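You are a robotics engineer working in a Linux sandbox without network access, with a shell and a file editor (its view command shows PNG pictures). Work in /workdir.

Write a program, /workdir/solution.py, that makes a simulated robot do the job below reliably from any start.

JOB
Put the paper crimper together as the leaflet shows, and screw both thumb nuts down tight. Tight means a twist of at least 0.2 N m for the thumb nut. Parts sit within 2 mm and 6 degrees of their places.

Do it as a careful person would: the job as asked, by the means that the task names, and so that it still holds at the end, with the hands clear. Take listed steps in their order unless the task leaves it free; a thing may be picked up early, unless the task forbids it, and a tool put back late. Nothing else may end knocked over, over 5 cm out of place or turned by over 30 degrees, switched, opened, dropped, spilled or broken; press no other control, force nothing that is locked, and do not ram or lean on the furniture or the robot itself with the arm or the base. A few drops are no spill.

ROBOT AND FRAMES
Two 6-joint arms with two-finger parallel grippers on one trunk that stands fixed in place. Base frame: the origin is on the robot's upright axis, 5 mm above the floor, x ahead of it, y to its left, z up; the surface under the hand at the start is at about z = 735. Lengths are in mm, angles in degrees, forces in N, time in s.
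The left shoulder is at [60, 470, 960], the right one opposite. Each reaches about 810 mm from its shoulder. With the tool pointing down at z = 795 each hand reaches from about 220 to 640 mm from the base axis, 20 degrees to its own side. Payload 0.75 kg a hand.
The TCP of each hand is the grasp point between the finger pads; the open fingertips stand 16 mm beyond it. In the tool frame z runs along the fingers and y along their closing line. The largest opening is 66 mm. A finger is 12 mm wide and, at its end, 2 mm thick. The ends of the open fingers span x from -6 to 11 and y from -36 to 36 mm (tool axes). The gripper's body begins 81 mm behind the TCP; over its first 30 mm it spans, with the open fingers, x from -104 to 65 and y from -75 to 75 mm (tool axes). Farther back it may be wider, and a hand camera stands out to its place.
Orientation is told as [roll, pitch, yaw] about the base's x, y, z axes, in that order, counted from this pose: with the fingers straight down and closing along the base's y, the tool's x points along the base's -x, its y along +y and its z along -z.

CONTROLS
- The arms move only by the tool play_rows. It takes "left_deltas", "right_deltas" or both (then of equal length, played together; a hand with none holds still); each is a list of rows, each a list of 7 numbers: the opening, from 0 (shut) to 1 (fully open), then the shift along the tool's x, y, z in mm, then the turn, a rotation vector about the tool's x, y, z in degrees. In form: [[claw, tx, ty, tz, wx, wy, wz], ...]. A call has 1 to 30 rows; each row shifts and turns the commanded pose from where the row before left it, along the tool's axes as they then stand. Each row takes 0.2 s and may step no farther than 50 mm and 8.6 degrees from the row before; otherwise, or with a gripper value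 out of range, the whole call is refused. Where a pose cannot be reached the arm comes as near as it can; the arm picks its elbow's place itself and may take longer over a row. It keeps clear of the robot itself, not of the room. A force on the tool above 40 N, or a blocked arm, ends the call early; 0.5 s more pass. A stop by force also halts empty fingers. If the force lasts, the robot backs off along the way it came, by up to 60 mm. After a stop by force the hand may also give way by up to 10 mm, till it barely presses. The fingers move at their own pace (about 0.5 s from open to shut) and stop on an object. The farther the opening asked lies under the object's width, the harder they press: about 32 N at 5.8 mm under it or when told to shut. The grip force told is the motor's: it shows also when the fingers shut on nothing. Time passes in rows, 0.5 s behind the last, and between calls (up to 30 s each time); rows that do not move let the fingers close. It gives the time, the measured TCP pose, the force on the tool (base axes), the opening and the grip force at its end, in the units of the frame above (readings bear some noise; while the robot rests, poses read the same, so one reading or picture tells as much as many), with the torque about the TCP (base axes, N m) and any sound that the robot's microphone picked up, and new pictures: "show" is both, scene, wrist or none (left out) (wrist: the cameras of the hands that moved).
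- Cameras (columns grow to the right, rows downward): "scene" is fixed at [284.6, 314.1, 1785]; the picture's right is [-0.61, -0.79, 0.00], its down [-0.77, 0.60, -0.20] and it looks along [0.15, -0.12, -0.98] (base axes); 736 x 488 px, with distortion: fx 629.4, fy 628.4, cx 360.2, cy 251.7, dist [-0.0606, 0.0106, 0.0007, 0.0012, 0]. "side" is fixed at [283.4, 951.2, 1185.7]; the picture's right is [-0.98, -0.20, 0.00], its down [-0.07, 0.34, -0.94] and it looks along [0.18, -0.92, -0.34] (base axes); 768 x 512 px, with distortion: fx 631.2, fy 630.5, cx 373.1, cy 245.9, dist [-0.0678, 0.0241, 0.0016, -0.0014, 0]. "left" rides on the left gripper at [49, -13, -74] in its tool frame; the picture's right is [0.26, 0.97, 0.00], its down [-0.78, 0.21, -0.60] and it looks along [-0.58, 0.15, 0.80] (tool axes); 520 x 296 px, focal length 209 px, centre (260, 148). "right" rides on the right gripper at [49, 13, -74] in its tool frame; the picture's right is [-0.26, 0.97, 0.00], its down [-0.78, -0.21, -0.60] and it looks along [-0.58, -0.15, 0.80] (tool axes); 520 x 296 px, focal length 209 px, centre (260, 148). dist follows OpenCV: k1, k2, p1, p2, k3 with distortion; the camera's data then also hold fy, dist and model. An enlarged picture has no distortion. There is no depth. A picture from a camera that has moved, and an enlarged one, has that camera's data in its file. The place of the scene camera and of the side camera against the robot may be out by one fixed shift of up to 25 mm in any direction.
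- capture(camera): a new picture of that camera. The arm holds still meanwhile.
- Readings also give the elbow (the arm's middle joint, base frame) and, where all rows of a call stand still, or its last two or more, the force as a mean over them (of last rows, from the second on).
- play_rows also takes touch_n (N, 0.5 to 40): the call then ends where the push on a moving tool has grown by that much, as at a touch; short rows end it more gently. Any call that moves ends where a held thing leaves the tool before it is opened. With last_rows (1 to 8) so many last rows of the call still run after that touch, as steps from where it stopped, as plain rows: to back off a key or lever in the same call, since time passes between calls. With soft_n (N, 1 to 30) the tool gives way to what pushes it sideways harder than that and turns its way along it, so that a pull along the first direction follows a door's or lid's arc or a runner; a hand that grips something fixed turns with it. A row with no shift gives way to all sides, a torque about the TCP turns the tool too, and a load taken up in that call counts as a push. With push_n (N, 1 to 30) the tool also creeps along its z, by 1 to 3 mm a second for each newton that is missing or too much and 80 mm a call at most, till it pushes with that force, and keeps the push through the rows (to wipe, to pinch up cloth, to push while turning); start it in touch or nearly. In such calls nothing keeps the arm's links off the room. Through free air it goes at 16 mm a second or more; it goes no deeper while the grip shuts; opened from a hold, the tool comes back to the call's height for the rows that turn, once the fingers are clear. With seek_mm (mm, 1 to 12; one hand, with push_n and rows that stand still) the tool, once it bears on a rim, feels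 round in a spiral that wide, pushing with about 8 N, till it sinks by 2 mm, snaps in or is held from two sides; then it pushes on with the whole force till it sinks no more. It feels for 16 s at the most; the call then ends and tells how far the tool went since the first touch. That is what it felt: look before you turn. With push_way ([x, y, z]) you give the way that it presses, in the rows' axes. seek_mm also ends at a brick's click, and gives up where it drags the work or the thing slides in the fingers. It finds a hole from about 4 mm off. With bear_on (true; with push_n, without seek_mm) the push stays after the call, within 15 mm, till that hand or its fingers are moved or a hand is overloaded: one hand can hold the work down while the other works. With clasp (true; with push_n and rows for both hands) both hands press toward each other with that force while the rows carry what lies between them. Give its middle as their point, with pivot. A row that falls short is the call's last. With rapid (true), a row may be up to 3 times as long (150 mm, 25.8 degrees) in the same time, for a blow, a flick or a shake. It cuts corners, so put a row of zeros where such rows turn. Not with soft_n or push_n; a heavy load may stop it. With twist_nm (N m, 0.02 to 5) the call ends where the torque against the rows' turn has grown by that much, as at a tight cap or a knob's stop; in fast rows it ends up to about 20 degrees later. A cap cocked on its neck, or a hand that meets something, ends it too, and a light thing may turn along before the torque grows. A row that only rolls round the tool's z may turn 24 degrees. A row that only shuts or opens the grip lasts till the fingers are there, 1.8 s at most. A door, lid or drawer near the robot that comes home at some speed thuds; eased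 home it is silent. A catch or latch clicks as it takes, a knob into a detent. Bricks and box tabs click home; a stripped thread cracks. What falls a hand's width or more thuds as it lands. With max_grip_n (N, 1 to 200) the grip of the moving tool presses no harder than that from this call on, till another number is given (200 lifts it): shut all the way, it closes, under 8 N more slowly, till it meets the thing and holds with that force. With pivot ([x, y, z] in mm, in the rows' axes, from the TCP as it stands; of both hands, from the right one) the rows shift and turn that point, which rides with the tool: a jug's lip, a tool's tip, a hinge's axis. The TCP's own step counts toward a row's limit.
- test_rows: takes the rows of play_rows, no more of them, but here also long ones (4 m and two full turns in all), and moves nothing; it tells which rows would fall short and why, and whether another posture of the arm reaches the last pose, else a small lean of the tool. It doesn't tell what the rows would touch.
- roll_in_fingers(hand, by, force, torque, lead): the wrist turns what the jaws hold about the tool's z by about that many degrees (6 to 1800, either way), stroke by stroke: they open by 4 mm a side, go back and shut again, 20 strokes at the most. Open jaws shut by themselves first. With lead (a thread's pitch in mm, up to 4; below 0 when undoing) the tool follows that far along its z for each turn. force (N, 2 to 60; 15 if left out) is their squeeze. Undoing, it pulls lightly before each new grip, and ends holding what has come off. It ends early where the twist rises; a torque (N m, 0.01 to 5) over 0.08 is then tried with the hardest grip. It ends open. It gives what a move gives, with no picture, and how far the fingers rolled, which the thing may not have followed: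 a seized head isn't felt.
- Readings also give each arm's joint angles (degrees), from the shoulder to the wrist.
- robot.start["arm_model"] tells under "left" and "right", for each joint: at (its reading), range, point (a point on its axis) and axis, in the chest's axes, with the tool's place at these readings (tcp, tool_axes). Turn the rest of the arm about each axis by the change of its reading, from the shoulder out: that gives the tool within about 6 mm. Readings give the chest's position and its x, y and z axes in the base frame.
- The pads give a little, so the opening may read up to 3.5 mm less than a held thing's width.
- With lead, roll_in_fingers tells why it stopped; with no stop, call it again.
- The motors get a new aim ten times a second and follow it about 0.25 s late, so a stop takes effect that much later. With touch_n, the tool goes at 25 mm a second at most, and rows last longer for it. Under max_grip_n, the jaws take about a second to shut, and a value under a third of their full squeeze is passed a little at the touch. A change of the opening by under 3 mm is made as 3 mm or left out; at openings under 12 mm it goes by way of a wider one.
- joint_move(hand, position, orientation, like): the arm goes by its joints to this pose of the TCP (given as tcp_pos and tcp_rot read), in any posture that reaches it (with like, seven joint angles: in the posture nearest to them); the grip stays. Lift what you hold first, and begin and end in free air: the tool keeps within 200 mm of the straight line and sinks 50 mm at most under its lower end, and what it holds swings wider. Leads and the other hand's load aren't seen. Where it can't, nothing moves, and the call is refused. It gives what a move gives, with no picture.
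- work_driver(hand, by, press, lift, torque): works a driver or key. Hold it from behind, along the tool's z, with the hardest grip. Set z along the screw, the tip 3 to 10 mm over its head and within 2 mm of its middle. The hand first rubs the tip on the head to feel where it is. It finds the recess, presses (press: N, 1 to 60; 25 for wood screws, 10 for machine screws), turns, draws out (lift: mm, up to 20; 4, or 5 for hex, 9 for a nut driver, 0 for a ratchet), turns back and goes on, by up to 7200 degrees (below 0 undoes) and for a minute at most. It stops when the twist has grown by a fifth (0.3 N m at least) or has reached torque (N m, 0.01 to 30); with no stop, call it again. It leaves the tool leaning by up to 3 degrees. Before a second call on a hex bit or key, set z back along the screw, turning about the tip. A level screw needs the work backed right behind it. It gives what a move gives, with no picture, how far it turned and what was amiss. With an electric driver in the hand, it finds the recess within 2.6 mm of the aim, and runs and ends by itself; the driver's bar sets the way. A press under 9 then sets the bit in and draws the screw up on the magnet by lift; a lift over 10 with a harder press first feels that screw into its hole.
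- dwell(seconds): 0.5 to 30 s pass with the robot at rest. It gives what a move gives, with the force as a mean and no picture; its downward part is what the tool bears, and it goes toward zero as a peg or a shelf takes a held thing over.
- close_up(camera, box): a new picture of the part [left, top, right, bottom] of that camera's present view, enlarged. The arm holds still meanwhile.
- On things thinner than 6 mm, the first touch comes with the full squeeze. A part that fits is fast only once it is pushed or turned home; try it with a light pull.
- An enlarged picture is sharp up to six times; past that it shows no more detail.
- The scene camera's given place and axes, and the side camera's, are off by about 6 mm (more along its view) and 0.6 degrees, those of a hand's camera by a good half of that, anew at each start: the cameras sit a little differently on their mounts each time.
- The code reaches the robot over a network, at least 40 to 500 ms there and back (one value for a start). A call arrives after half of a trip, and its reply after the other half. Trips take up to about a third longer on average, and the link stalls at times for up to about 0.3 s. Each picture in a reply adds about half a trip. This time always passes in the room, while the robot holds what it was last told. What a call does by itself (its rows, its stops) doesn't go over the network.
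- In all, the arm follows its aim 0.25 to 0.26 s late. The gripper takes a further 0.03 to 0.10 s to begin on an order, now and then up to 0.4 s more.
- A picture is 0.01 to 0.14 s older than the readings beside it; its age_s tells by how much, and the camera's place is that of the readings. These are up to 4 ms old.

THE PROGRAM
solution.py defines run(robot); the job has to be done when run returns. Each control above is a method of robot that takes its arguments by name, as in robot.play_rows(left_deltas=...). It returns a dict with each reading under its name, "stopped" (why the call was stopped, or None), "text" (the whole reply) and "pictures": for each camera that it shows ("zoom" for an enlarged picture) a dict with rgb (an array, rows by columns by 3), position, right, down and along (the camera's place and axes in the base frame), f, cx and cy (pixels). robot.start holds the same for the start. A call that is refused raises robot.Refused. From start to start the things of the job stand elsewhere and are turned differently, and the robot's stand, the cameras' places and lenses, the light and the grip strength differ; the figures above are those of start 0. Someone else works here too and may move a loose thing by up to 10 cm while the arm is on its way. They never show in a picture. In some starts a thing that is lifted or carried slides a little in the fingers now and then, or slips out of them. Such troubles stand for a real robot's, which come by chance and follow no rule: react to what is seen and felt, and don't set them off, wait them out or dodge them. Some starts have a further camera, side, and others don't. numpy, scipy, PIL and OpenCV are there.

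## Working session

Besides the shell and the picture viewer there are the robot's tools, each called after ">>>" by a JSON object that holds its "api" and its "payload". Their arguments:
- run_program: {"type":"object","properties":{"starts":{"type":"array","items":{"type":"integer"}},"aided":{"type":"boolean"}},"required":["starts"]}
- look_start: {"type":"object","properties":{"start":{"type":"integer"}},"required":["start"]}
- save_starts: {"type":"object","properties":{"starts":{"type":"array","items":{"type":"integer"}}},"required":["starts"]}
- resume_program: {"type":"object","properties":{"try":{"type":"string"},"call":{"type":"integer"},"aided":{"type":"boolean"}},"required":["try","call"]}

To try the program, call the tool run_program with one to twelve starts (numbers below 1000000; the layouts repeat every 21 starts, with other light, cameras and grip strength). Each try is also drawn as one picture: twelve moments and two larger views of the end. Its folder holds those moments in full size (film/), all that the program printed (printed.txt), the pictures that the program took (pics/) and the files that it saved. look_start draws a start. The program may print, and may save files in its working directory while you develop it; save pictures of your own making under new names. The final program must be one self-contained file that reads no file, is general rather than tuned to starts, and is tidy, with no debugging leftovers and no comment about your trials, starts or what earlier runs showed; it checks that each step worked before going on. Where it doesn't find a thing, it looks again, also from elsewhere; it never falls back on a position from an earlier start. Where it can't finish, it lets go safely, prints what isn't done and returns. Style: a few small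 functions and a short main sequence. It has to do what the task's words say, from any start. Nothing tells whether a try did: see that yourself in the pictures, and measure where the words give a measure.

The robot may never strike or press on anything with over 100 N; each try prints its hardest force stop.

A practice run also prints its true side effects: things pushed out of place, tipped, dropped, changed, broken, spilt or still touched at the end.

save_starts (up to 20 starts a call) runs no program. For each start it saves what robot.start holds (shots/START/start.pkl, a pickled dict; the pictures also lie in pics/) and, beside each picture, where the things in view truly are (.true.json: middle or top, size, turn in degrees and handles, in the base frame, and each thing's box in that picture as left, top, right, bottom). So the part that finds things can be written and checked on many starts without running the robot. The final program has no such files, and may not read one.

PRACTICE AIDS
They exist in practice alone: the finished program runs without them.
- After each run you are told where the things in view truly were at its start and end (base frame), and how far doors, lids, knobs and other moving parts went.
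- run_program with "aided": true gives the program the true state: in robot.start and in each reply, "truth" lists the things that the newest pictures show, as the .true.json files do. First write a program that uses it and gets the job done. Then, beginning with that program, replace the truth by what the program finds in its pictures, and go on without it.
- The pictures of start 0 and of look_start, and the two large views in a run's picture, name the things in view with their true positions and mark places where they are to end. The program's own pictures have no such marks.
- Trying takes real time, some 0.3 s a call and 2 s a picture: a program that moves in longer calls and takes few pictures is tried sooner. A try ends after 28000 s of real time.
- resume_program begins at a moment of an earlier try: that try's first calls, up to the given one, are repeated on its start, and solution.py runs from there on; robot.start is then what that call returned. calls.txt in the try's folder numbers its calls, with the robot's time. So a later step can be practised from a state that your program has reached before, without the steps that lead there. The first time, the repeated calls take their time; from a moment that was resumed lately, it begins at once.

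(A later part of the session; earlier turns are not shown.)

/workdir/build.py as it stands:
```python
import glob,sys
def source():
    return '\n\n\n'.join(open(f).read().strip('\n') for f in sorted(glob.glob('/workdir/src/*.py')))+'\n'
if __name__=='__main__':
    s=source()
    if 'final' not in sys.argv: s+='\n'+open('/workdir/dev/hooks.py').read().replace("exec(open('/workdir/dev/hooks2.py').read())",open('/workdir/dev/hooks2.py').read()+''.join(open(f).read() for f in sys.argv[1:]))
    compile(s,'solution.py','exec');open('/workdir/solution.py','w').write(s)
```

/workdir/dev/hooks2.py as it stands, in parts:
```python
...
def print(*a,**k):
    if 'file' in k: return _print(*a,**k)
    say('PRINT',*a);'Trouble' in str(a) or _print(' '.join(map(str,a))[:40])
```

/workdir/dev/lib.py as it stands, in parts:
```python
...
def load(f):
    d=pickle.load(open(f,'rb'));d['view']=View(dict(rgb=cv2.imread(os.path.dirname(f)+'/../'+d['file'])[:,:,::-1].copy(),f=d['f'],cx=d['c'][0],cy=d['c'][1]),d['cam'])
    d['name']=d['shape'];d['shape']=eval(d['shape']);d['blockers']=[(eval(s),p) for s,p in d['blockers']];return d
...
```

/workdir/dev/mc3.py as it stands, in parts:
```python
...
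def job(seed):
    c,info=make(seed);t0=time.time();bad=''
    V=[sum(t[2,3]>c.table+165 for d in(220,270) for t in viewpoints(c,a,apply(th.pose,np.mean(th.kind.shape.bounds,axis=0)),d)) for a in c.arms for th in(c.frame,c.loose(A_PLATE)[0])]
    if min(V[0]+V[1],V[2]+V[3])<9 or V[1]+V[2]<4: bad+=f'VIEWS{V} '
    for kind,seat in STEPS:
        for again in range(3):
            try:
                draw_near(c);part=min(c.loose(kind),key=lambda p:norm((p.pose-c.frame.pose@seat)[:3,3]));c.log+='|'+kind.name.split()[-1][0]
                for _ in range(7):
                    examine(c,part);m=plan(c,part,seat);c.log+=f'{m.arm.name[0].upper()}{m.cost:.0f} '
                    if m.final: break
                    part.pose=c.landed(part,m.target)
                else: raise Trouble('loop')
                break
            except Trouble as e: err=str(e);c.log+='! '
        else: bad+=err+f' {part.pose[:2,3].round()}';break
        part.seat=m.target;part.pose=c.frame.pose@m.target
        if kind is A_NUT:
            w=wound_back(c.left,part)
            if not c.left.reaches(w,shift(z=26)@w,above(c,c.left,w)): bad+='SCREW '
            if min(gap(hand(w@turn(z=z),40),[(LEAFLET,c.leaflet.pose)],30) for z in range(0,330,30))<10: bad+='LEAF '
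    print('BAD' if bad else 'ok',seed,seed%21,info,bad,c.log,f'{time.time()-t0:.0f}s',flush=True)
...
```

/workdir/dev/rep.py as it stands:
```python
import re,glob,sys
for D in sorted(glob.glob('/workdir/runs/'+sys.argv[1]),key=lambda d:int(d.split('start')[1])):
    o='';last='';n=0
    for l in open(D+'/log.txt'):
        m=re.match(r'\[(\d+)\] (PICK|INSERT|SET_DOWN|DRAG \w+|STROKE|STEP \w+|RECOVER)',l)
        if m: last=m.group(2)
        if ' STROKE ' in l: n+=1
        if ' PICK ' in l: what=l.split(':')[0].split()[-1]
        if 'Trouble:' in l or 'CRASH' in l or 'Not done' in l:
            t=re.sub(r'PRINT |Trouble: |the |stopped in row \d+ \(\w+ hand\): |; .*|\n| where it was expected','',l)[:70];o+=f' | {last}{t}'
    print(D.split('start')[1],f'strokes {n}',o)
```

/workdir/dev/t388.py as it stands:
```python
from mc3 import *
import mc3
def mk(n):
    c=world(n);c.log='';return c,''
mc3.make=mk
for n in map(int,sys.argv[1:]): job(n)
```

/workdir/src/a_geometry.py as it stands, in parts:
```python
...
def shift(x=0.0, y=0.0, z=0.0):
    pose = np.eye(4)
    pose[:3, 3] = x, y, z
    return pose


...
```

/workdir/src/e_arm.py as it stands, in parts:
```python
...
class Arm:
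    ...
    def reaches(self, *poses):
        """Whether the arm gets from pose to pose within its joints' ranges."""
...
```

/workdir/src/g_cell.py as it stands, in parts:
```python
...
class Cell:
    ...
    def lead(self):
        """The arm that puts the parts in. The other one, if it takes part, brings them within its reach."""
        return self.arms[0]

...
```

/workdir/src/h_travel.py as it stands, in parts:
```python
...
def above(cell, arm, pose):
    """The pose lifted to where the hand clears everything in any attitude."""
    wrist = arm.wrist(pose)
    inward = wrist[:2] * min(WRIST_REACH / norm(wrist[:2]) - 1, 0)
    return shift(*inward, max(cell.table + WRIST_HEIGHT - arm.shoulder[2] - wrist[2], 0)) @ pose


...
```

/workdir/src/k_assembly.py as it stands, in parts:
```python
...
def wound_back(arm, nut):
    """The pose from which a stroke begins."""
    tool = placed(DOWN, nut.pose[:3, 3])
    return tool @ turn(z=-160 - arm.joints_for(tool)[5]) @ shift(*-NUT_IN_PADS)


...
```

```bash
cd /workdir; cat src/j_handling.py src/k_assembly.py src/z_main.py; cat dev/plantest.py
```

```text
# ---------------------------------------------------------------- taking and placing things

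def examine(cell, thing):
    """Measure how a loose thing lies with a hand's camera, from elsewhere after each miss. Gives that arm."""
    kind, middle = thing.kind, apply(thing.pose, np.mean(thing.kind.shape.bounds, axis=0))
    rank = 1 + cell.misses_at(thing.pose)
    for distance in max(170, 70 + kind.patch[0]) + np.array([0, 50, 100]):
        if views := [((arm, tool), -tool[2, 2] + 0.15 * (arm is cell.lead)) for arm in cell.arms
                     for tool in list(islice(viewpoints(cell, arm, middle, distance), rank))[-1:]]:
            break
    else:
        raise Trouble(f"the {kind.name} is out of reach")
    (arm, tool), _ = best(views)[0]
    travel(cell, arm, tool)
    others = kind.rests if kind.small else [turn(z=yaw) @ thing.pose for yaw in (-8, -4, 4, 8)]
    guesses = [placed(attitude, thing.pose[:3, 3]) for attitude in [thing.pose] + others]
    cell.empty_spots.append(thing.pose[:2, 3])
    thing.pose = sight(cell, arm, thing, guesses, 20, in_doubt=True)
    cell.empty_spots.pop()
    if kind.small:      # it cannot lie sunk in what bears it
        thing.pose = shift(z=np.clip((cell.landed(thing, thing.pose) - thing.pose)[2, 3], 0, 4)) @ thing.pose
    return arm


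def check_hold(cell, arm, span=2):
    """Measure how the part sits in the fingers, in which it may have slid or tipped."""
    guesses = [arm.tool @ shift(*TIP) @ turn(y=tip) @ shift(*-TIP) @ arm.hold for tip in (0, -10, 10, -22, 22)]
    arm.hold = inv(arm.tool) @ sight(cell, arm, arm.load, guesses, span)


def settle(arm, goal, within):
    """Bring the tool to a goal, as closely as its joints allow."""
    arm.line(goal, pace=8)
    for _ in range(5):
        if norm((goal - arm.tool)[:3, 3] * (1, 1, 0.8)) > within:
            arm.come_again(goal)


def take_hold(cell, thing, move):
    """Close the fingers on a thing, looking at it again on the way. Gives its pose in the tool."""
    arm, grip = move.arm, move.grip
    travel(cell, arm, thing.pose @ inv(grip.hold) @ shift(z=-STANDOFF))
    if thing is not cell.board:
        thing.pose = sight(cell, arm, thing, [thing.pose], 10)
    arm.grip(grip.width + SPARE)
    settle(arm, thing.pose @ inv(grip.hold) @ shift(z=-STANDOFF / 2), 2.5)
    if thing is not cell.board:
        thing.pose = sight(cell, arm, thing, [thing.pose], 3)
    settle(arm, thing.pose @ inv(grip.hold), 1.3)
    arm.grip(0)
    if not min(grip.width - 5, 0.6 * grip.width) < arm.opening < grip.width + 3:
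        raise Trouble(f"the fingers missed the {thing.kind.name}")
    miss = to_step(inv(arm.tool) @ thing.pose @ inv(grip.hold))
    return from_step(miss * (1, 0, 1, 0, 1, 0)) @ grip.hold


def pick(cell, part, move):
    arm = move.arm
    arm.hold, arm.load, part.pose = take_hold(cell, part, move), part, None
    arm.line(shift(z=50) @ arm.tool, pace=8)


def release(arm):
    if arm.load:
        arm.load.pose, arm.load = arm.tool @ arm.hold, None
    arm.grip(arm.opening + 9)
    arm.line(arm.tool @ shift(z=-STANDOFF / 2), pace=8)
    arm.grip(FULL_OPENING)


def set_down(cell, part, move):
    arm = move.arm
    travel(cell, arm, shift(z=25) @ move.target @ inv(arm.hold))
    with suppress(Trouble):
        check_hold(cell, arm, 5)
    arm.line(shift(z=-1) @ move.target @ inv(arm.hold), pace=4)
    release(arm)
    part.pose = cell.landed(part, part.pose)


def drag(cell, thing, way):
    """Slide the frame or the board over the table by one of its posts."""
    for move in slides(cell, thing, way):
        take_hold(cell, thing, move)
        move.arm.line(move.target @ inv(move.grip.hold), pace=4)
        thing.pose = move.target
        return release(move.arm)
    raise Trouble(f"no hand can slide the {thing.kind.name}")
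# ---------------------------------------------------------------- putting parts in

# Toward the shoulder and across. The arm gives way outward when it presses down, so it aims a little short.
AIMS = [(0.6, 0), (1.4, 0), (0.8, 0.8), (0.8, -0.8), (2.1, 0), (-0.2, 0)]


def sight_frame(cell, arm):
    cell.frame.pose = sight(cell, arm, cell.frame, [cell.frame.pose], 12)


def peek_at_frame(cell, arm, over):
    """The plate hides the frame, so look at it from beside the pose over it."""
    def edges_in_view(tool):
        view = View(arm.camera.plain, tool @ arm.camera.mount)
        return share_in_view(view, FRAME, cell.frame.pose, fingers(tool, arm.opening) + [(PLATE, tool @ arm.hold)])

    tools = [shift(*aside) @ over for aside in ring(55, 0, sides=12)]
    tool, _ = best((tool, edges_in_view(tool) * arm.reaches(over, tool)) for tool in tools)[0]
    arm.line(tool)
    sight_frame(cell, arm)
    arm.line(over)


def insert(cell, part, move):
    """Line the held part up over its place and lower it in. Where it catches, lift it and aim a little aside."""
    arm, frame, entry = move.arm, cell.frame, part.kind.entry
    bottom = THREAD if part.kind is A_NUT else 2
    inward = turn(z=heading(arm.shoulder - frame.pose[:3, 3]))[:2, :2]

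    def tool(height, aim=(0, 0)):
        return shift(*inward @ aim) @ frame.pose @ shift(z=height) @ move.target @ inv(arm.hold)

    def held():
        return shift(*-move.target[:3, 3]) @ inv(frame.pose) @ arm.tool @ arm.hold

    def lowered(aim):
        heights = [*np.arange(entry - 5, bottom + 3, -8), bottom]
        for height, goal in [(height, tool(height, aim)) for height in heights]:
            arm.line(goal, pace=3)
            if height > entry - 20:
                check_hold(cell, arm)
            if held()[2, 3] > min(height + 7, entry - 2) or angle(held()[:3, 0], move.target[:3, 0]) > 7:
                break
        cocked = part.kind is A_NUT and angle(held()[:3, 2], UP) > 4
        return held()[2, 3] < min(bottom + 5, entry - 3) and not cocked

    check_hold(cell, arm, 5)
    travel(cell, arm, tool(entry + 22))
    for aim in AIMS:
        check_hold(cell, arm, 5)
        arm.line(tool(entry + 12))
        if part.kind is A_PLATE:
            peek_at_frame(cell, arm, tool(entry + 12))
        else:
            sight_frame(cell, arm)
        check_hold(cell, arm)
        settle(arm, tool(entry + 2, aim), 0.8)
        if lowered(aim):
            return
        arm.line(shift(z=entry + 12 - held()[2, 3]) @ arm.tool, pace=5)
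    raise Trouble(f"the {part.kind.name} does not go in")


def check_seat(cell, arm, part, seat):
    """Count a part as fitted if it is seen in its place; a nut, anywhere on its thread."""
    thread = THREAD * (part.kind is A_NUT)
    part.pose = sight(cell, arm, part, [cell.frame.pose @ shift(z=thread / 2) @ seat], 5, in_doubt=True)
    off = shift(*-seat[:3, 3]) @ inv(cell.frame.pose) @ part.pose @ inv(placed(seat, np.zeros(3)))
    if norm(off[:2, 3]) > 3.5 or off[2, 3] > thread + 2.5 or angle(off[:3, 2], UP) > 6:
        raise Trouble(f"the {part.kind.name} does not sit in its place")
    part.seat = seat
    if part.kind is A_PLATE:
        cell.frame.kind = A_CLOSED_FRAME
        cell.things.remove(part)
    return part


# ---------------------------------------------------------------- screwing a nut down

NUT_IN_PADS = TIP - 5 * UP
SNUG, TIGHT, AMPLE = 0.18, 0.27, 0.36       # N m at the wrist, whose own friction takes up to 0.06


def swivel(arm, start, begin, end):
    """Turn the tool clockwise about the nut in its pads, from one angle past a pose to another."""
    angles = np.linspace(begin, end, int(abs(end - begin) / 7) + 2)[1:]
    arm.follow([start @ shift(*NUT_IN_PADS) @ turn(z=each) @ shift(*-NUT_IN_PADS) for each in angles])


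def stroke(arm, step, most, enough, count):
    """Turn the nut step by step till the twist is enough, then open and turn back.

    Gives the hardest twist that was felt, as a mean over count steps.
    """
    start, readings, twist, turned, sink = arm.tool, [], 0.0, 0, 1.0
    while turned < most and twist < enough:
        sink = min(sink + max((arm.tool - start)[2, 3], 0), 5)      # a hand that crept up would lift the nut off
        swivel(arm, shift(z=-sink) @ start, turned, turned + step)
        turned += step
        readings.append(arm.twist)
        twist = max(twist, sum(readings[-count:]) / count)
    arm.grip(40)
    swivel(arm, start, turned, 0)
    return twist


def wound_back(arm, nut):
    """The pose from which a stroke begins."""
    tool = placed(DOWN, nut.pose[:3, 3])
    return tool @ turn(z=-160 - arm.joints_for(tool)[5]) @ shift(*-NUT_IN_PADS)


def grip_nut(cell, arm, nut):
    """Close the fingers with the nut in the middle of the pads, lest it roll out of them."""
    for _ in range(5):
        nut.pose = sight(cell, arm, nut, [nut.pose], 5)
        if norm((wound_back(arm, nut) - arm.tool)[:3, 3] * (1, 1, 0.6)) < 1:
            break
        arm.come_again(wound_back(arm, nut))
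    arm.grip(0)
    if arm.opening < 21:
        raise Trouble("the fingers missed the thumb nut")


def screw_down(cell, nut):
    """Run a nut down in long strokes till it is snug, then tighten it till two short, slow ones have felt it tight."""
    arm, twist, felt_tight = cell.lead, 0.0, 0
    travel(cell, arm, shift(z=20) @ wound_back(arm, nut))
    nut.pose = sight(cell, arm, nut, [nut.pose], 10)
    arm.grip(40)
    for _ in range(16):
        grip_nut(cell, arm, nut)
        if twist < SNUG:
            twist = stroke(arm, 20, 320, SNUG, 1)
        else:
            twist = stroke(arm, 3, 48, AMPLE, 3)
            felt_tight += twist >= TIGHT
        if felt_tight == 2:
            break
    else:
        raise Trouble("the thumb nut does not get tight")
    release(arm)
    if (inv(cell.frame.pose @ nut.seat) @ sight(cell, arm, nut, [nut.pose], 5))[2, 3] > 0.6 * THREAD:
        raise Trouble("the thumb nut is tight, but not down on the plate")
    print(f"A thumb nut is down, with {twist:.2f} N m at the wrist.")
# ---------------------------------------------------------------- the job

TRIES = 8


def survey(cell):
    """Find all loose things afresh."""
    park(cell, *cell.arms)
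    for thing in cell.things:
        if thing.seat is None:
            thing.pose = None
    search(cell, cell.scene)
    look_around(cell, cell.frame, cell.board, cell.leaflet)
    if cell.frame.pose is None:
        raise Trouble("the frame is not to be seen")


def look_around(cell, *wanted):
    """Search the bench with the hands' cameras while any of some things is missing."""
    for place in product((310, 440, 570, 680), (170, 0, 340, -170, -340)):
        spot = np.r_[place + cell.aside, cell.table]
        arm = min(cell.arms[::-1], key=lambda arm: arm.beyond(spot, 0))
        behind = cell.leaflet.pose is not None and apply(inv(cell.leaflet.pose), spot)[1] > 90
        if any(thing.pose is None for thing in wanted) and not behind:
            for tool in islice(viewpoints(cell, arm, spot, 330), 1):
                travel(cell, arm, tool)
                search(cell, arm.camera)


def nearest(cell, kind, place):
    look_around(cell, *cell.loose(kind))
    if not (found := [part for part in cell.loose(kind) if part.pose is not None]):
        raise Trouble(f"no {kind.name} is to be seen")
    return min(found, key=lambda part: norm((part.pose - place)[:3, 3]))


def get_ready(cell):
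    park(cell, cell.right, cell.left)
    for arm in cell.arms:
        calibrate_camera(arm)
    survey(cell)
    marks = [cell.frame, nearest(cell, A_PLATE, LEVEL)]
    lead, other = sorted((cell.left, cell.right), key=lambda arm: arm.beyond(cell.frame.pose[:3, 3], 0))
    cell.arms = [lead] if all(other.beyond(mark.pose[:3, 3], 790) for mark in marks) else [lead, other]
    calibrate_arms(cell, marks)
    park(cell, *cell.arms)
    calibrate_scene(cell, marks)
    survey(cell)


def draw_near(cell):
    """Slide the frame and the board to where the arms can work on them, a few times at the most."""
    for thing, awkwardness in ((cell.frame, frame_awkwardness), (cell.board, board_awkwardness)):
        if thing.pose is None or len(thing.slid_from) > 3 or handiest_way(cell, thing, awkwardness) is None:
            continue
        examine(cell, thing)
        if (way := handiest_way(cell, thing, awkwardness)) is not None:
            thing.slid_from += (thing.pose,)
            drag(cell, thing, way)
            survey(cell)


def fit_part(cell, kind, seat):
    """Put a part in its place, by way of the table if it has to change hands or be turned over."""
    for part in cell.loose(kind):
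        if part.pose is None or norm((part.pose - cell.frame.pose @ seat)[:2, 3]) < 25:
            with suppress(Trouble):
                return check_seat(cell, examine(cell, cell.frame), part, seat)
    draw_near(cell)
    part = nearest(cell, kind, cell.frame.pose @ seat)
    for _ in range(7):
        examine(cell, part)
        move = plan(cell, part, seat)
        pick(cell, part, move)
        if move.final:
            insert(cell, part, move)
            release(move.arm)
            return check_seat(cell, move.arm, part, move.target)
        set_down(cell, part, move)
    raise Trouble(f"the {kind.name} cannot be brought into a good grip")


def fasten(cell, seat):
    """Put a nut on a stud and screw it down. One that an earlier attempt has left there is checked afresh."""
    for part in cell.things:
        if part.seat is not None and np.allclose(part.seat[:3, 3], seat[:3, 3]):
            part.seat = part.pose = None
    screw_down(cell, fit_part(cell, A_NUT, seat))


def tidy_up(cell):
    board = cell.board
    if board.slid_from and board.pose is not None:
        back = (board.slid_from[0] - board.pose)[:2, 3]
        if norm(back) > 35:
            examine(cell, board)
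            drag(cell, board, shift(*back - 15 * unit(back)))


def recover(cell):
    """After a mishap, get the hands clear and empty, and see where everything is now."""
    for arm in cell.arms:
        if arm.opening < 5:
            arm.load = None
        if arm.claw < 1 and not arm.load:
            release(arm)
    survey(cell)
    for arm in cell.arms:
        if arm.load:
            set_down(cell, arm.load, way_to_let_go(cell, arm))


def persist(cell, step, *details):
    """Whether a step worked within a few tries."""
    for again in range(TRIES):
        try:
            if again:
                recover(cell)
            step(cell, *details)
            return True
        except (Trouble, cell.robot.Refused) as trouble:
            print("Trouble:", trouble)
    return False


JOB = {
    "find the parts": (get_ready,),
    "fit the drive roller": (fit_part, A_DRIVE_ROLLER, shift(z=47)),
    "fit the upper roller": (fit_part, AN_UPPER_ROLLER, shift(z=77)),
    "fit the first bearing block": (fit_part, A_BLOCK, shift(40, 0, 90)),
    "fit the second bearing block": (fit_part, A_BLOCK, shift(-40, 0, 90)),
    "fit the top plate": (fit_part, A_PLATE, shift(z=102)),
    "screw the first thumb nut down": (fasten, shift(*STUDS[0], 114)),
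    "screw the second thumb nut down": (fasten, shift(*STUDS[1], 114)),
    "put the parts board back": (tidy_up,),
}


def run(robot):
    cell, to_do = Cell(robot), list(JOB)
    while to_do and persist(cell, *JOB[to_do[0]]):
        to_do.pop(0)
    with suppress(Trouble, robot.Refused):
        recover(cell)
    print("Not done: " + ", ".join(to_do) if to_do else "The crimper is assembled and both thumb nuts are tight.")
from offline import *
STEPS=[(A_DRIVE_ROLLER,shift(z=47)),(AN_UPPER_ROLLER,shift(z=77)),(A_BLOCK,shift(40,0,90)),(A_BLOCK,shift(-40,0,90)),(A_PLATE,shift(z=102)),(A_NUT,shift(40,19,114)),(A_NUT,shift(-40,-19,114))]
def world(n):
    c=Cell(Fake(n));T=truth(n);fr=[t for t in T if t['name'].endswith('frame')][0];c.table=fr['foot_top_z'][0]
    f=f'/workdir/v/seen{n}.pkl'
    if not os.path.exists(f): search(c,c.scene);pickle.dump([x.pose for x in c.things],open(f,'wb'))
    seen=pickle.load(open(f,'rb'));c.leaflet.pose=seen[0]
    for x in c.things[1:]: x.pose=None
    by=[t for t in T if t['name'].endswith('board')][0]['yaw']
    for x in c.things[1:]:
        t=[t for t in T if t['name'].endswith(x.kind.name)][0];T.remove(t);P=shift(*t['centre'])@turn(z=by if 'roller' in t['name'] else t['yaw'])
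        if t['tilt'] and 'roller' not in t['name']:
            q=min([p for p,y in zip(seen,c.things) if p is not None and y.kind is x.kind],key=lambda p:norm(p[:3,3]-P[:3,3]));P=placed(q,P[:3,3])
        x.pose=P@inv(shift(*np.mean(x.kind.shape.bounds,axis=0)))
    if c.frame.pose[1,3]<-200: c.arms=[c.right]
    return c
if __name__=='__main__':
  for n in map(int,sys.argv[1:]):
    c=world(n);t0=time.time();o=''
    for th,aw in((c.frame,frame_awkwardness),(c.board,board_awkwardness)):
        D=handiest_way(c,th,aw)
        if D is None: o+='- ';continue
        o+=f'{D[:2,3].round().astype(int)}'+''.join(f'{m.arm.name[0]}{m.cost:.0f}' for m in slides(c,th,D))+' ';th.slid_from=(th.pose,)
        for x in [x for x in c.things if gap([(th.kind.shape,th.pose)],[(x.kind.shape,x.pose)])<=3]: x.pose=D@x.pose
    for kind,seat in STEPS:
        part=c.loose(kind)[0];o+='| '+kind.name.split()[-1][0]+' '
        for _ in range(5):
            try: m=plan(c,part,seat)
            except Trouble: o+='NONE ';break
            a=angle(-(part.pose@inv(m.grip.hold))[:3,2],UP);b=angle(-(m.target@inv(m.grip.hold))[:3,2],UP);o+=f'{m.arm.name[0].upper()}{a:.0f}>{b:.0f}({m.cost:.0f}) '
            if m.final: break
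            part.pose=c.landed(part,m.target)
        part.seat=seat
    if c.board.slid_from:
        back=(c.board.slid_from[0]-c.board.pose)[:2,3];o+='back '+''.join(f'{m.arm.name[0]}{m.cost:.0f}w{m.grip.width}' for m in slides(c,c.board,shift(*back-15*unit(back))))
    print(n,f'{time.time()-t0:.0f}s',o,flush=True)
```

```bash
cd /workdir/dev; python - <<'E'
s=open('mc3.py').read()
s=s.replace("if min(V[0]+V[1],V[2]+V[3])<9 or V[1]+V[2]<4:","if len(V)<4 and (V[0]<4 or V[1]<3) or len(V)==4 and (min(V[0]+V[1],V[2]+V[3])<9 or V[1]+V[2]<4):")
s=s.replace("wound_back(c.left","wound_back(c.lead").replace("c.left.reaches(w,shift(z=26)@w,above(c,c.left,w))","c.lead.reaches(w,shift(z=26)@w,above(c,c.lead,w))")
open('mc3.py','w').write(s)
E
(timeout 500 python t388.py 388 2005 2026 > /tmp/a.txt 2>&1 &  timeout 500 python t388.py 2015 4 > /tmp/b.txt 2>&1; wait); cat /tmp/a.txt /tmp/b.txt | cut -c1-300
```

```text
ok 388 10   |rR3 |rR1 |bR1 |bR3 |pR2 |nR5 R0 |nR2 R3  17s
ok 2005 10   |rR3 |rR1 |bR1 |bR3 |pR2 |nR6 R0 |nR2 R3  16s
ok 2026 10   |rR3 |rR1 |bR1 |bR3 |pR2 |nR5 R0 |nR2 R3  16s
ok 2015 20   f[-32  32]l12 p[-26  15]l30 |rL10 L0 |rL6 |bR2 L1 |bL1 |pL4 |nL2 |nR0 L0  13s
ok 4 4   p[-29   8]r30 |rL10 L0 |rL7 |bR46 L1 |bR0 L1 |pL5 |nR0 L3 |nR0 L2  16s
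```

```bash
cd /workdir; python build.py; python -c "import ast;ast.parse(open('solution.py').read())"
```

```text
(no output)
```

>>> {"api": "run_program", "payload": {"starts": [388,2005,2026,2015]}}

```text
start 388: the program ran to its end; ended at 1513 s after 826 calls; force stops 0; side effects: none; picture: runs/069_start388/film.png
truly, at the start (base frame, mm): crimper frame middle [574.0, -343.0, 804.0], turned -145.0 degrees; drive roller middle [485.0, -514.0, 777.0], turned 44.0 degrees; upper roller middle [445.0, -462.0, 777.0], turned -129.0 degrees; bearing block middle [347.0, -634.0, 761.0], turned -156.0 degrees; bearing block middle [274.0, -286.0, 753.0], turned 21.0 degrees; top plate middle [392.0, -419.0, 769.0], turned -133.0 degrees; thumb nut middle [218.0, -632.0, 753.0], turned 135.0 degrees; thumb nut middle [198.0, -585.0, 753.0], turned -65.0 degrees; crimper parts board middle [401.0, -516.0, 765.0], turned -133.0 degrees
truly, at the end (base frame, mm): crimper frame middle [574.0, -343.0, 804.0], turned -145.0 degrees; drive roller middle [565.0, -350.0, 792.0], turned -54.0 degrees; upper roller middle [574.0, -343.0, 821.0], turned 124.0 degrees; bearing block middle [607.0, -320.0, 834.0], turned 35.0 degrees; bearing block middle [542.0, -366.0, 834.0], turned -145.0 degrees; top plate middle [574.0, -343.0, 847.0], turned -144.0 degrees; thumb nut middle [595.0, -305.0, 859.0], turned 127.0 degrees; thumb nut middle [552.0, -382.0, 859.0], turned -89.0 degrees
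A thumb nut is down, with 0.36 N m at th
A thumb nut is down, with 0.39 N m at th
The crimper is assembled and both thumb

start 2005: the program ran to its end; ended at 941 s after 535 calls; force stops 0; side effects: none; picture: runs/069_start2005/film.png
truly, at the start (base frame, mm): crimper frame middle [574.0, -343.0, 803.0], turned -145.0 degrees; drive roller middle [485.0, -514.0, 776.0], turned 44.0 degrees; upper roller middle [445.0, -462.0, 776.0], turned -129.0 degrees; bearing block middle [347.0, -634.0, 760.0], turned -156.0 degrees; bearing block middle [274.0, -286.0, 752.0], turned 21.0 degrees; top plate middle [392.0, -419.0, 768.0], turned -133.0 degrees; thumb nut middle [218.0, -632.0, 752.0], turned 135.0 degrees; thumb nut middle [198.0, -585.0, 752.0], turned -65.0 degrees; crimper parts board middle [401.0, -516.0, 764.0], turned -133.0 degrees
truly, at the end (base frame, mm): crimper frame middle [574.0, -343.0, 803.0], turned -145.0 degrees; drive roller middle [564.0, -350.0, 791.0], turned -55.0 degrees; upper roller middle [573.0, -344.0, 821.0], turned 125.0 degrees; bearing block middle [606.0, -320.0, 834.0], turned 35.0 degrees; bearing block middle [541.0, -367.0, 834.0], turned -145.0 degrees; top plate middle [573.0, -343.0, 846.0], turned -145.0 degrees; thumb nut middle [218.0, -632.0, 752.0], turned 135.0 degrees; thumb nut middle [228.0, -576.0, 752.0], turned -59.0 degrees
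Not done: screw the first thumb nut down

start 2026: the program ran to its end; ended at 1758 s after 1011 calls; force stops 0; side effects: none; picture: runs/069_start2026/film.png
truly, at the start (base frame, mm): crimper frame middle [574.0, -343.0, 804.0], turned -145.0 degrees; drive roller middle [485.0, -514.0, 777.0], turned 44.0 degrees; upper roller middle [445.0, -462.0, 777.0], turned -129.0 degrees; bearing block middle [347.0, -634.0, 761.0], turned -156.0 degrees; bearing block middle [274.0, -286.0, 753.0], turned 21.0 degrees; top plate middle [392.0, -419.0, 769.0], turned -133.0 degrees; thumb nut middle [218.0, -632.0, 753.0], turned 135.0 degrees; thumb nut middle [198.0, -585.0, 753.0], turned -65.0 degrees; crimper parts board middle [401.0, -516.0, 764.0], turned -133.0 degrees
truly, at the end (base frame, mm): crimper frame middle [575.0, -337.0, 804.0], turned -146.0 degrees; drive roller middle [566.0, -343.0, 792.0], turned -56.0 degrees; upper roller middle [575.0, -337.0, 821.0], turned 124.0 degrees; bearing block middle [608.0, -314.0, 834.0], turned 34.0 degrees; bearing block middle [542.0, -359.0, 834.0], turned -146.0 degrees; top plate middle [574.0, -337.0, 847.0], turned -146.0 degrees; thumb nut middle [598.0, -299.0, 859.0], turned 6.0 degrees; thumb nut middle [552.0, -375.0, 859.0], turned -106.0 degrees
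A thumb nut is down, with 0.37 N m at th
A thumb nut is down, with 0.40 N m at th
The crimper is assembled and both thumb

start 2015: the program ran to its end; ended at 2312 s after 1885 calls; force stops 0; side effects: none; picture: runs/069_start2015/film.png
truly, at the start (base frame, mm): crimper frame middle [545.0, 259.0, 789.0], turned -59.0 degrees; drive roller middle [620.0, 33.0, 762.0], turned 95.0 degrees; upper roller middle [554.0, 35.0, 762.0], turned -84.0 degrees; bearing block middle [458.0, -108.0, 740.0], turned -85.0 degrees; bearing block middle [257.0, -1.0, 738.0], turned -91.0 degrees; top plate middle [487.0, 21.0, 754.0], turned -82.0 degrees; thumb nut middle [373.0, 6.0, 738.0], turned 179.0 degrees; thumb nut middle [531.0, -220.0, 738.0], turned -19.0 degrees; crimper parts board middle [568.0, -34.0, 750.0], turned -82.0 degrees
truly, at the end (base frame, mm): crimper frame middle [545.0, 259.0, 789.0], turned -59.0 degrees; drive roller middle [620.0, 33.0, 762.0], turned 95.0 degrees; upper roller middle [554.0, 35.0, 762.0], turned -84.0 degrees; bearing block middle [458.0, -108.0, 740.0], turned -85.0 degrees; bearing block middle [257.0, -1.0, 738.0], turned -91.0 degrees; top plate middle [487.0, 21.0, 754.0], turned -82.0 degrees; thumb nut middle [373.0, 6.0, 738.0], turned 179.0 degrees; thumb nut middle [531.0, -220.0, 738.0], turned -19.0 degrees; crimper parts board middle [568.0, -34.0, 750.0], turned -82.0 degrees
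Not done: find the parts, fit the drive
```

```bash
cd /workdir; python dev/rep.py '069*' | cut -c1-900; ls runs/069_start2015 | head -30; grep -v '^ *$' runs/069_start2015/printed.txt | head -80 | cut -c1-200
```

```text
388 strokes 18 
2005 strokes 0  | STEP fasten[360] thumb nut is not | PICK[380] right arm stopped: out of reach | PICK[405] right arm stopped: out of reach | PICK[433] right arm stopped: out of reach | PICK[456] right arm stopped: out of reach | PICK[479] right arm stopped: out of reach | PICK[502] right arm stopped: out of reach | PICK[523] right arm stopped: out of reach | RECOVER[535] Not done: screw first thumb nut down, screw second thumb nut dow
2015 strokes 0  | STEP get_ready[129] scene camera does not make out frame | RECOVER[377] scene camera does not make out frame | RECOVER[650] scene camera does not make out frame | RECOVER[909] scene camera does not make out frame | RECOVER[1077] scene camera does not make out frame | RECOVER[1327] scene camera does not make out frame | RECOVER[1574] scene camera does not make out frame | RECOVER[1825] scene camera does not make out frame | RECOVER[1885] Not done: find parts, fit drive roller, fit upper roller, fit f
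2026 strokes 20  | STROKE[950] right arm stopped: held thing left tool
calls.txt
dbg
film
film.png
log.txt
pics
printed.txt
solution.py
state_0.pkl
Not done: find the parts, fit the drive 
```

View /workdir/runs/069_start2015/film.png

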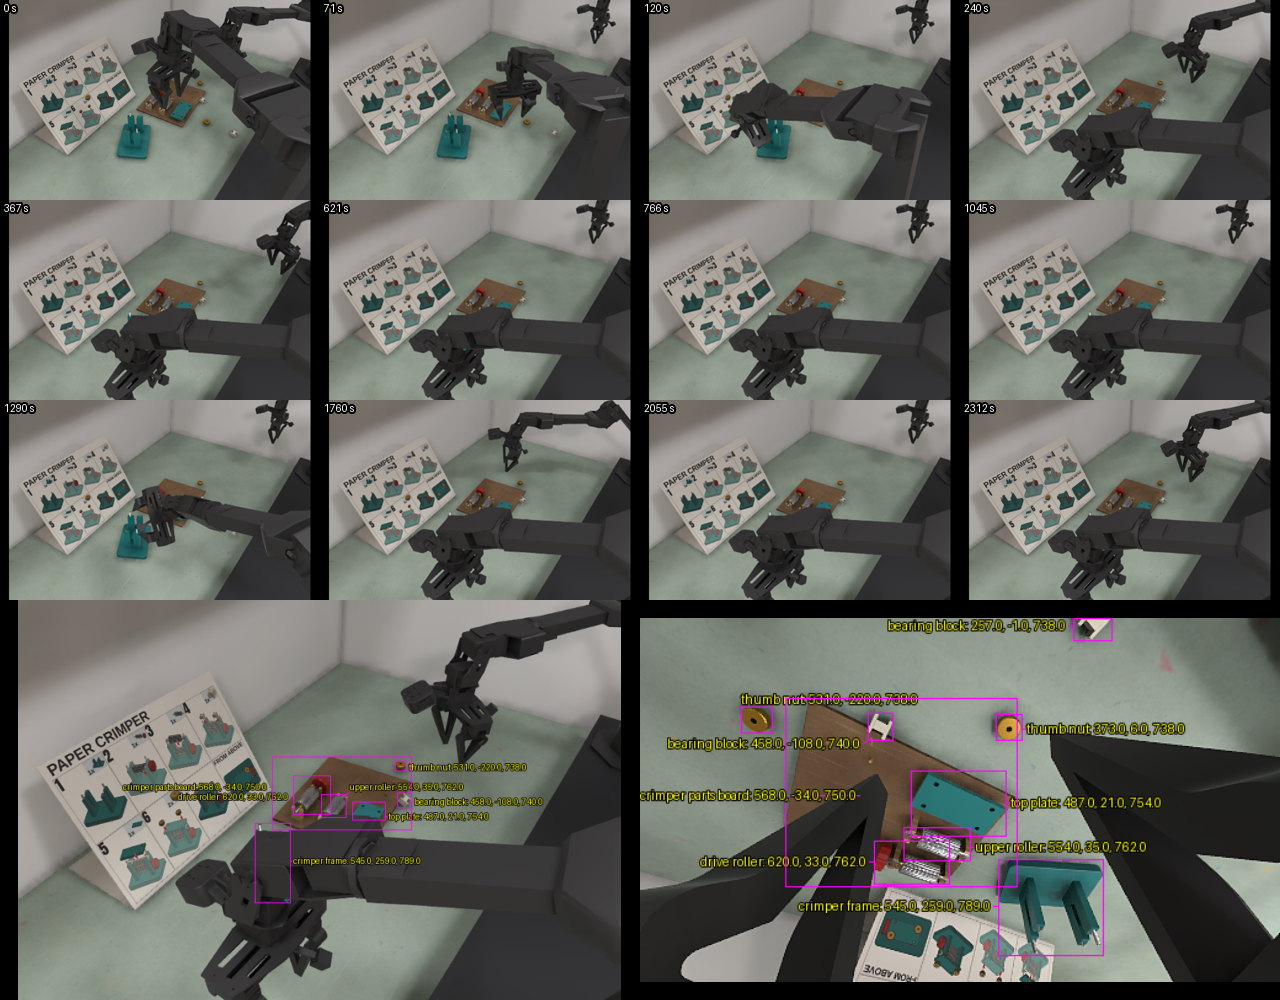

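```bash
cd /workdir; python - <<'E'
import pickle,glob,numpy as np,os
R=[]
for d in glob.glob('shots/*'):
    try: s=pickle.load(open(d+'/start.pkl','rb'))
    except Exception as e: continue
    p=s['pictures']['scene'];R.append((int(os.path.basename(d)),np.round(p['position']).astype(int).tolist(),np.round(p['along'],2).tolist(),round(p['f']),p['rgb'].shape[:2],'side' in s['pictures']))
print(len(R))
R.sort(key=lambda r:-r[1][1])
for r in R[:14]+R[-8:]: print(r[0],r[0]%21,*r[1:])
R.sort(key=lambda r:r[1][2]);print()
for r in R[:12]: print(r[0],r[0]%21,*r[1:])
P=np.array([r[1] for r in R]);print(np.percentile(P,[0,5,25,50,75,95,100],axis=0))
E
cat dev/stands.py; cat src/d_vision.py | sed -n 1,70p
```

```text
223
2015 20 [102, 739, 1478] [0.45, -0.61, -0.65] 629 (488, 736) True
1069 19 [30, 442, 2054] [0.32, -0.18, -0.93] 629 (488, 736) True
2037 0 [259, 436, 1748] [0.23, -0.34, -0.91] 629 (488, 736) True
210 0 [262, 432, 1742] [0.2, -0.3, -0.93] 629 (488, 736) True
1071 0 [309, 429, 1747] [0.16, -0.34, -0.93] 629 (488, 736) True
2056 19 [271, 423, 1734] [0.17, -0.29, -0.94] 624 (488, 736) True
216 6 [140, 422, 2038] [0.28, -0.29, -0.91] 629 (488, 736) True
3 3 [258, 402, 1732] [0.24, -0.32, -0.92] 564 (488, 736) True
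2008 13 [360, 396, 1701] [0.14, -0.4, -0.9] 590 (488, 736) True
1035 6 [295, 386, 1722] [0.22, -0.39, -0.9] 553 (488, 736) True
2058 0 [268, 375, 1770] [0.19, -0.21, -0.96] 629 (488, 736) True
2046 9 [277, 373, 1705] [0.26, -0.35, -0.9] 628 (488, 736) True
2061 3 [415, 369, 1754] [0.03, -0.26, -0.96] 489 (488, 736) True
1021 13 [294, 367, 1699] [0.22, -0.36, -0.91] 601 (488, 736) True
2009 14 [328, -295, 1684] [0.1, 0.36, -0.93] 487 (488, 736) True
2074 16 [-16, -311, 1868] [0.39, 0.26, -0.88] 584 (488, 736) True
2051 14 [113, -325, 1830] [0.3, 0.32, -0.9] 585 (488, 736) True
1106 14 [211, -344, 1856] [0.2, 0.34, -0.92] 577 (488, 736) True
20 20 [236, -354, 1786] [0.23, 0.34, -0.91] 535 (488, 736) True
1023 15 [97, -360, 1851] [0.34, 0.35, -0.87] 629 (488, 736) True
1064 14 [282, -474, 1850] [0.13, 0.45, -0.88] 629 (488, 736) True
2026 10 [21, -501, 1736] [0.35, 0.21, -0.91] 568 (488, 736) True

2015 20 [102, 739, 1478] [0.45, -0.61, -0.65] 629 (488, 736) True
211 1 [329, 36, 1657] [0.16, -0.15, -0.98] 604 (488, 736) True
1051 1 [322, -15, 1659] [0.17, -0.1, -0.98] 600 (488, 736) True
1 1 [335, 81, 1664] [0.17, -0.22, -0.96] 629 (488, 736) True
2045 8 [332, 272, 1665] [0.26, -0.31, -0.92] 588 (488, 736) True
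2017 1 [301, -130, 1665] [0.18, 0.09, -0.98] 473 (488, 736) True
1016 8 [219, 186, 1670] [0.39, -0.16, -0.91] 615 (488, 736) True
1093 1 [308, 18, 1672] [0.24, -0.18, -0.96] 629 (488, 736) True
218 8 [292, -117, 1674] [0.26, 0.18, -0.95] 527 (488, 736) True
1072 1 [425, -8, 1678] [0.07, -0.12, -0.99] 603 (488, 736) True
2030 14 [176, -144, 1678] [0.38, 0.25, -0.89] 629 (488, 736) True
2038 1 [518, -5, 1682] [-0.08, -0.07, -0.99] 444 (488, 736) True
[[ -43.  -501.  1478. ]
 [  42.  -276.8 1682.2]
 [ 186.5  -68.  1734. ]
 [ 256.    79.  1764. ]
 [ 300.   213.5 1808. ]
 [ 448.1  372.6 2097.8]
 [ 623.   739.  2179. ]]
import glob,json,collections
B=collections.defaultdict(lambda:collections.defaultdict(list))
for d in glob.glob('/workdir/shots/*'):
    n=int(d.split('/')[-1])
    for f in glob.glob(d+'/**/*.true.json',recursive=True):
        T=json.load(open(f));T=T if isinstance(T,list) else T.get('things',T)
        fr=[t for t in T if t['name'].endswith('frame')]
        if fr: B[n%21][(round(fr[0]['centre'][0],-1),round(fr[0]['centre'][1],-1),round(fr[0]['yaw'],-1))].append(n);break
for k in sorted(B):
    if len(B[k])>1: print(k,{p:(len(v) if len(v)>3 else v) for p,v in B[k].items()})
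print(sum(len(v) for b in B.values() for v in b.values()))
# ---------------------------------------------------------------- pictures and edge fitting

class View:
    """A picture without distortion and the pose of its camera."""

    def __init__(self, picture, pose):
        self.rgb, self.pose, self.f = picture["rgb"], pose, picture["f"]
        self.centre = np.array([picture["cx"], picture["cy"]]) - 0.5
        self.size = np.array(self.rgb.shape[1::-1])
        self.slopes = {}

    def project(self, points):
        local = apply(inv(self.pose), points)
        return self.centre + self.f * local[..., :2] / np.maximum(local[..., 2:], 1.0)

    def contains(self, pixels, margin=3):
        return ((pixels > margin) & (pixels < self.size - 1 - margin)).all(-1)

    def contrast(self, pixels, normals, blur, shiny):
        """The relative change of colour across the normals at rows of pixels; on shiny things, mostly of hue."""
        if (blur, shiny) not in self.slopes:
            smooth = cv2.GaussianBlur(self.rgb.astype(np.float32), (0, 0), blur)
            if shiny:
                grey = smooth.mean(2, keepdims=True) + 12
                smooth = 30 * ((smooth + 12) / grey) ** 2 * grey ** 0.3
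            level = cv2.GaussianBlur(smooth, (0, 0), 4 * blur + 4) + 25
            self.slopes[blur, shiny] = [cv2.Sobel(smooth, -1, *order) * (0.3 * (blur + 0.5)) / level
                                        for order in ((1, 0), (0, 1))]
        gx, gy = (cv2.remap(g, pixels.astype(np.float32), None, cv2.INTER_LINEAR) for g in self.slopes[blur, shiny])
        nx, ny = normals.T[:, :, None, None].astype(np.float32)
        return np.maximum(norm(gx * nx + gy * ny, axis=-1) - norm(gx * ny - gy * nx, axis=-1), 0)


def outline(view, shape, pose, blockers=(), most=500):
    """The shape's visible edge points, with their pixels and their normals in the picture."""
    eye = view.pose[:3, 3]
    points, tangents = shape.edges_seen(apply(inv(pose), eye))
    world = apply(pose, points)
    pixels = view.project(world)
    keep = view.contains(pixels)
    for other, other_pose in blockers:
        keep[keep] = ~other.hides(apply(inv(other_pose), world[keep]), apply(inv(other_pose), eye))
    index = np.flatnonzero(keep)
    index = index[np.linspace(0, len(index) - 1, min(most, len(index))).astype(int)]
    along = unit(view.project(apply(pose, points[index] + 0.1 * tangents[index])) - pixels[index])
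    return points[index], pixels[index], along[:, ::-1] * (1, -1)


def share_in_view(view, shape, pose, blockers):
    whole = len(shape.edges_seen(apply(inv(pose), view.pose[:3, 3]))[0])
    return len(outline(view, shape, pose, blockers, whole)[0]) / max(whole, 1)


def nearest_edges(view, pixels, normals, reach, shiny):
    """For each pixel, the offset along its normal to the likeliest edge, and that edge's weight."""
    blur = 0.8 if reach < 8 else 1.6
    offsets = np.linspace(-reach - 1, reach + 1, 2 * int((reach + 1) / (0.6 * blur)) + 1)
    profile = view.contrast(pixels[:, None] + offsets[:, None] * normals[:, None], normals, blur, shiny)
    before, peak, after = profile[:, :-2], profile[:, 1:-1], profile[:, 2:]
    weight = peak ** 2 / (peak ** 2 + 0.05 ** 2) * ((peak >= before) & (peak > after))
    top = np.arange(len(pixels)), (weight * peak ** 0.3 * np.exp(-(offsets[1:-1] / reach) ** 2)).argmax(1)
    beside = (after - before)[top] / (2 * (2 * peak - before - after)[top] + 1e-9)
    return offsets[1:-1][top[1]] + np.clip(beside, -0.5, 0.5) * (offsets[1] - offsets[0]), weight[top]


def edge_terms(view, shape, pose, blockers, reach):
    """Linear equations for a small step of the pose that brings its edges onto those of the picture."""
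    points, pixels, normals = outline(view, shape, pose, blockers)
    if len(points) < 8:
        return np.zeros((0, 6)), np.zeros(0), np.zeros(0)
```

```bash
cd /workdir; cat dev/sh.sh; sh dev/sh.sh 069_start2005 355 410 | cut -c1-220 | head -70; sed -n 372,384p runs/069_start2005/calls.txt | cut -c1-300
```

```text
# usage: bash dev/sh.sh RUN_startS from to [width]
awk -F'[][]' -v a=$2 -v b=$3 '$2>=a && $2<=b' /workdir/runs/$1/log.txt | grep -v '^\[[0-9]*\]    ' | sed -E 's/moved \[[^]]*\] HELD in frame/HELD/' | cut -c1-${4:-170}
[356]   check_seat plate d168 0.88 moved [ 0.6 -0.1  0.  -0.2 -0.1 -0.1] in frame [  0.6  -0.1 102. ] yaw -0.1 tilt 0.2
[356] STEP fasten  t 542.4
[360]   sight FAILED thumb nut dbg 170 0.24
[360] PRINT Trouble: the thumb nut is not where it was expected
[360] RECOVER  t 561.4
[369] search scene 3.7s
[372]   examine nut d178 0.80 moved [ 0.4 -1.8  1.5  0.  -0.   0.3] 
[372] PICK thumb nut: [ 231.2 -575.9  751.9] yaw 0.9 tilt 0.0 | right lean 0 w 26 cost 13 final True t 593.8
[376]   take_hold nut d179 0.78 moved [-0.2  0.2  0.  -0.2 -0.2 -0.1] 
[379]   take_hold nut d180 0.80 moved [ 0.3 -0.1  0.   0.1 -0.1 -0.5] 
[380] play_rows STOP None | right hand out of reach, approached as far as the arm can: row 2 (row 2: the arm would meet the robot's body; short by 3.0 mm and 0.0 degrees)
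[380] PRINT Trouble: the right arm stopped: out of reach
[380] RECOVER  t 608.2
[392] search scene 3.7s
[395]   examine nut d188 0.79 moved [ 0.6 -1.7  1.6  0.1 -0.2 -0.2] 
[395] PICK thumb nut: [ 231.3 -575.9  752. ] yaw 0.3 tilt 0.2 | right lean 0 w 26 cost 15 final True t 644.0
[399]   take_hold nut d189 0.78 moved [-0.5  0.2 -0.2 -0.  -0.2 -0.6] 
[404]   take_hold nut d190 0.81 moved [ 0.4  0.3  0.1 -0.2  0.  -0.8] 
[405] play_rows STOP None | right hand out of reach, approached as far as the arm can: row 2 (row 2: the arm would meet the robot's body; short by 6.0 mm and 0.0 degrees)
[405] PRINT Trouble: the right arm stopped: out of reach
[405] RECOVER  t 663.2
372 594.0 s close_up
373 598.1 s play_rows
374 599.6 s joint_move
375 602.4 s play_rows
376 602.6 s close_up
377 604.6 s play_rows
378 606.7 s play_rows
379 606.9 s close_up
380 608.2 s play_rows
381 609.9 s play_rows
382 612.0 s play_rows
383 613.8 s play_rows
384 616.7 s play_rows
```

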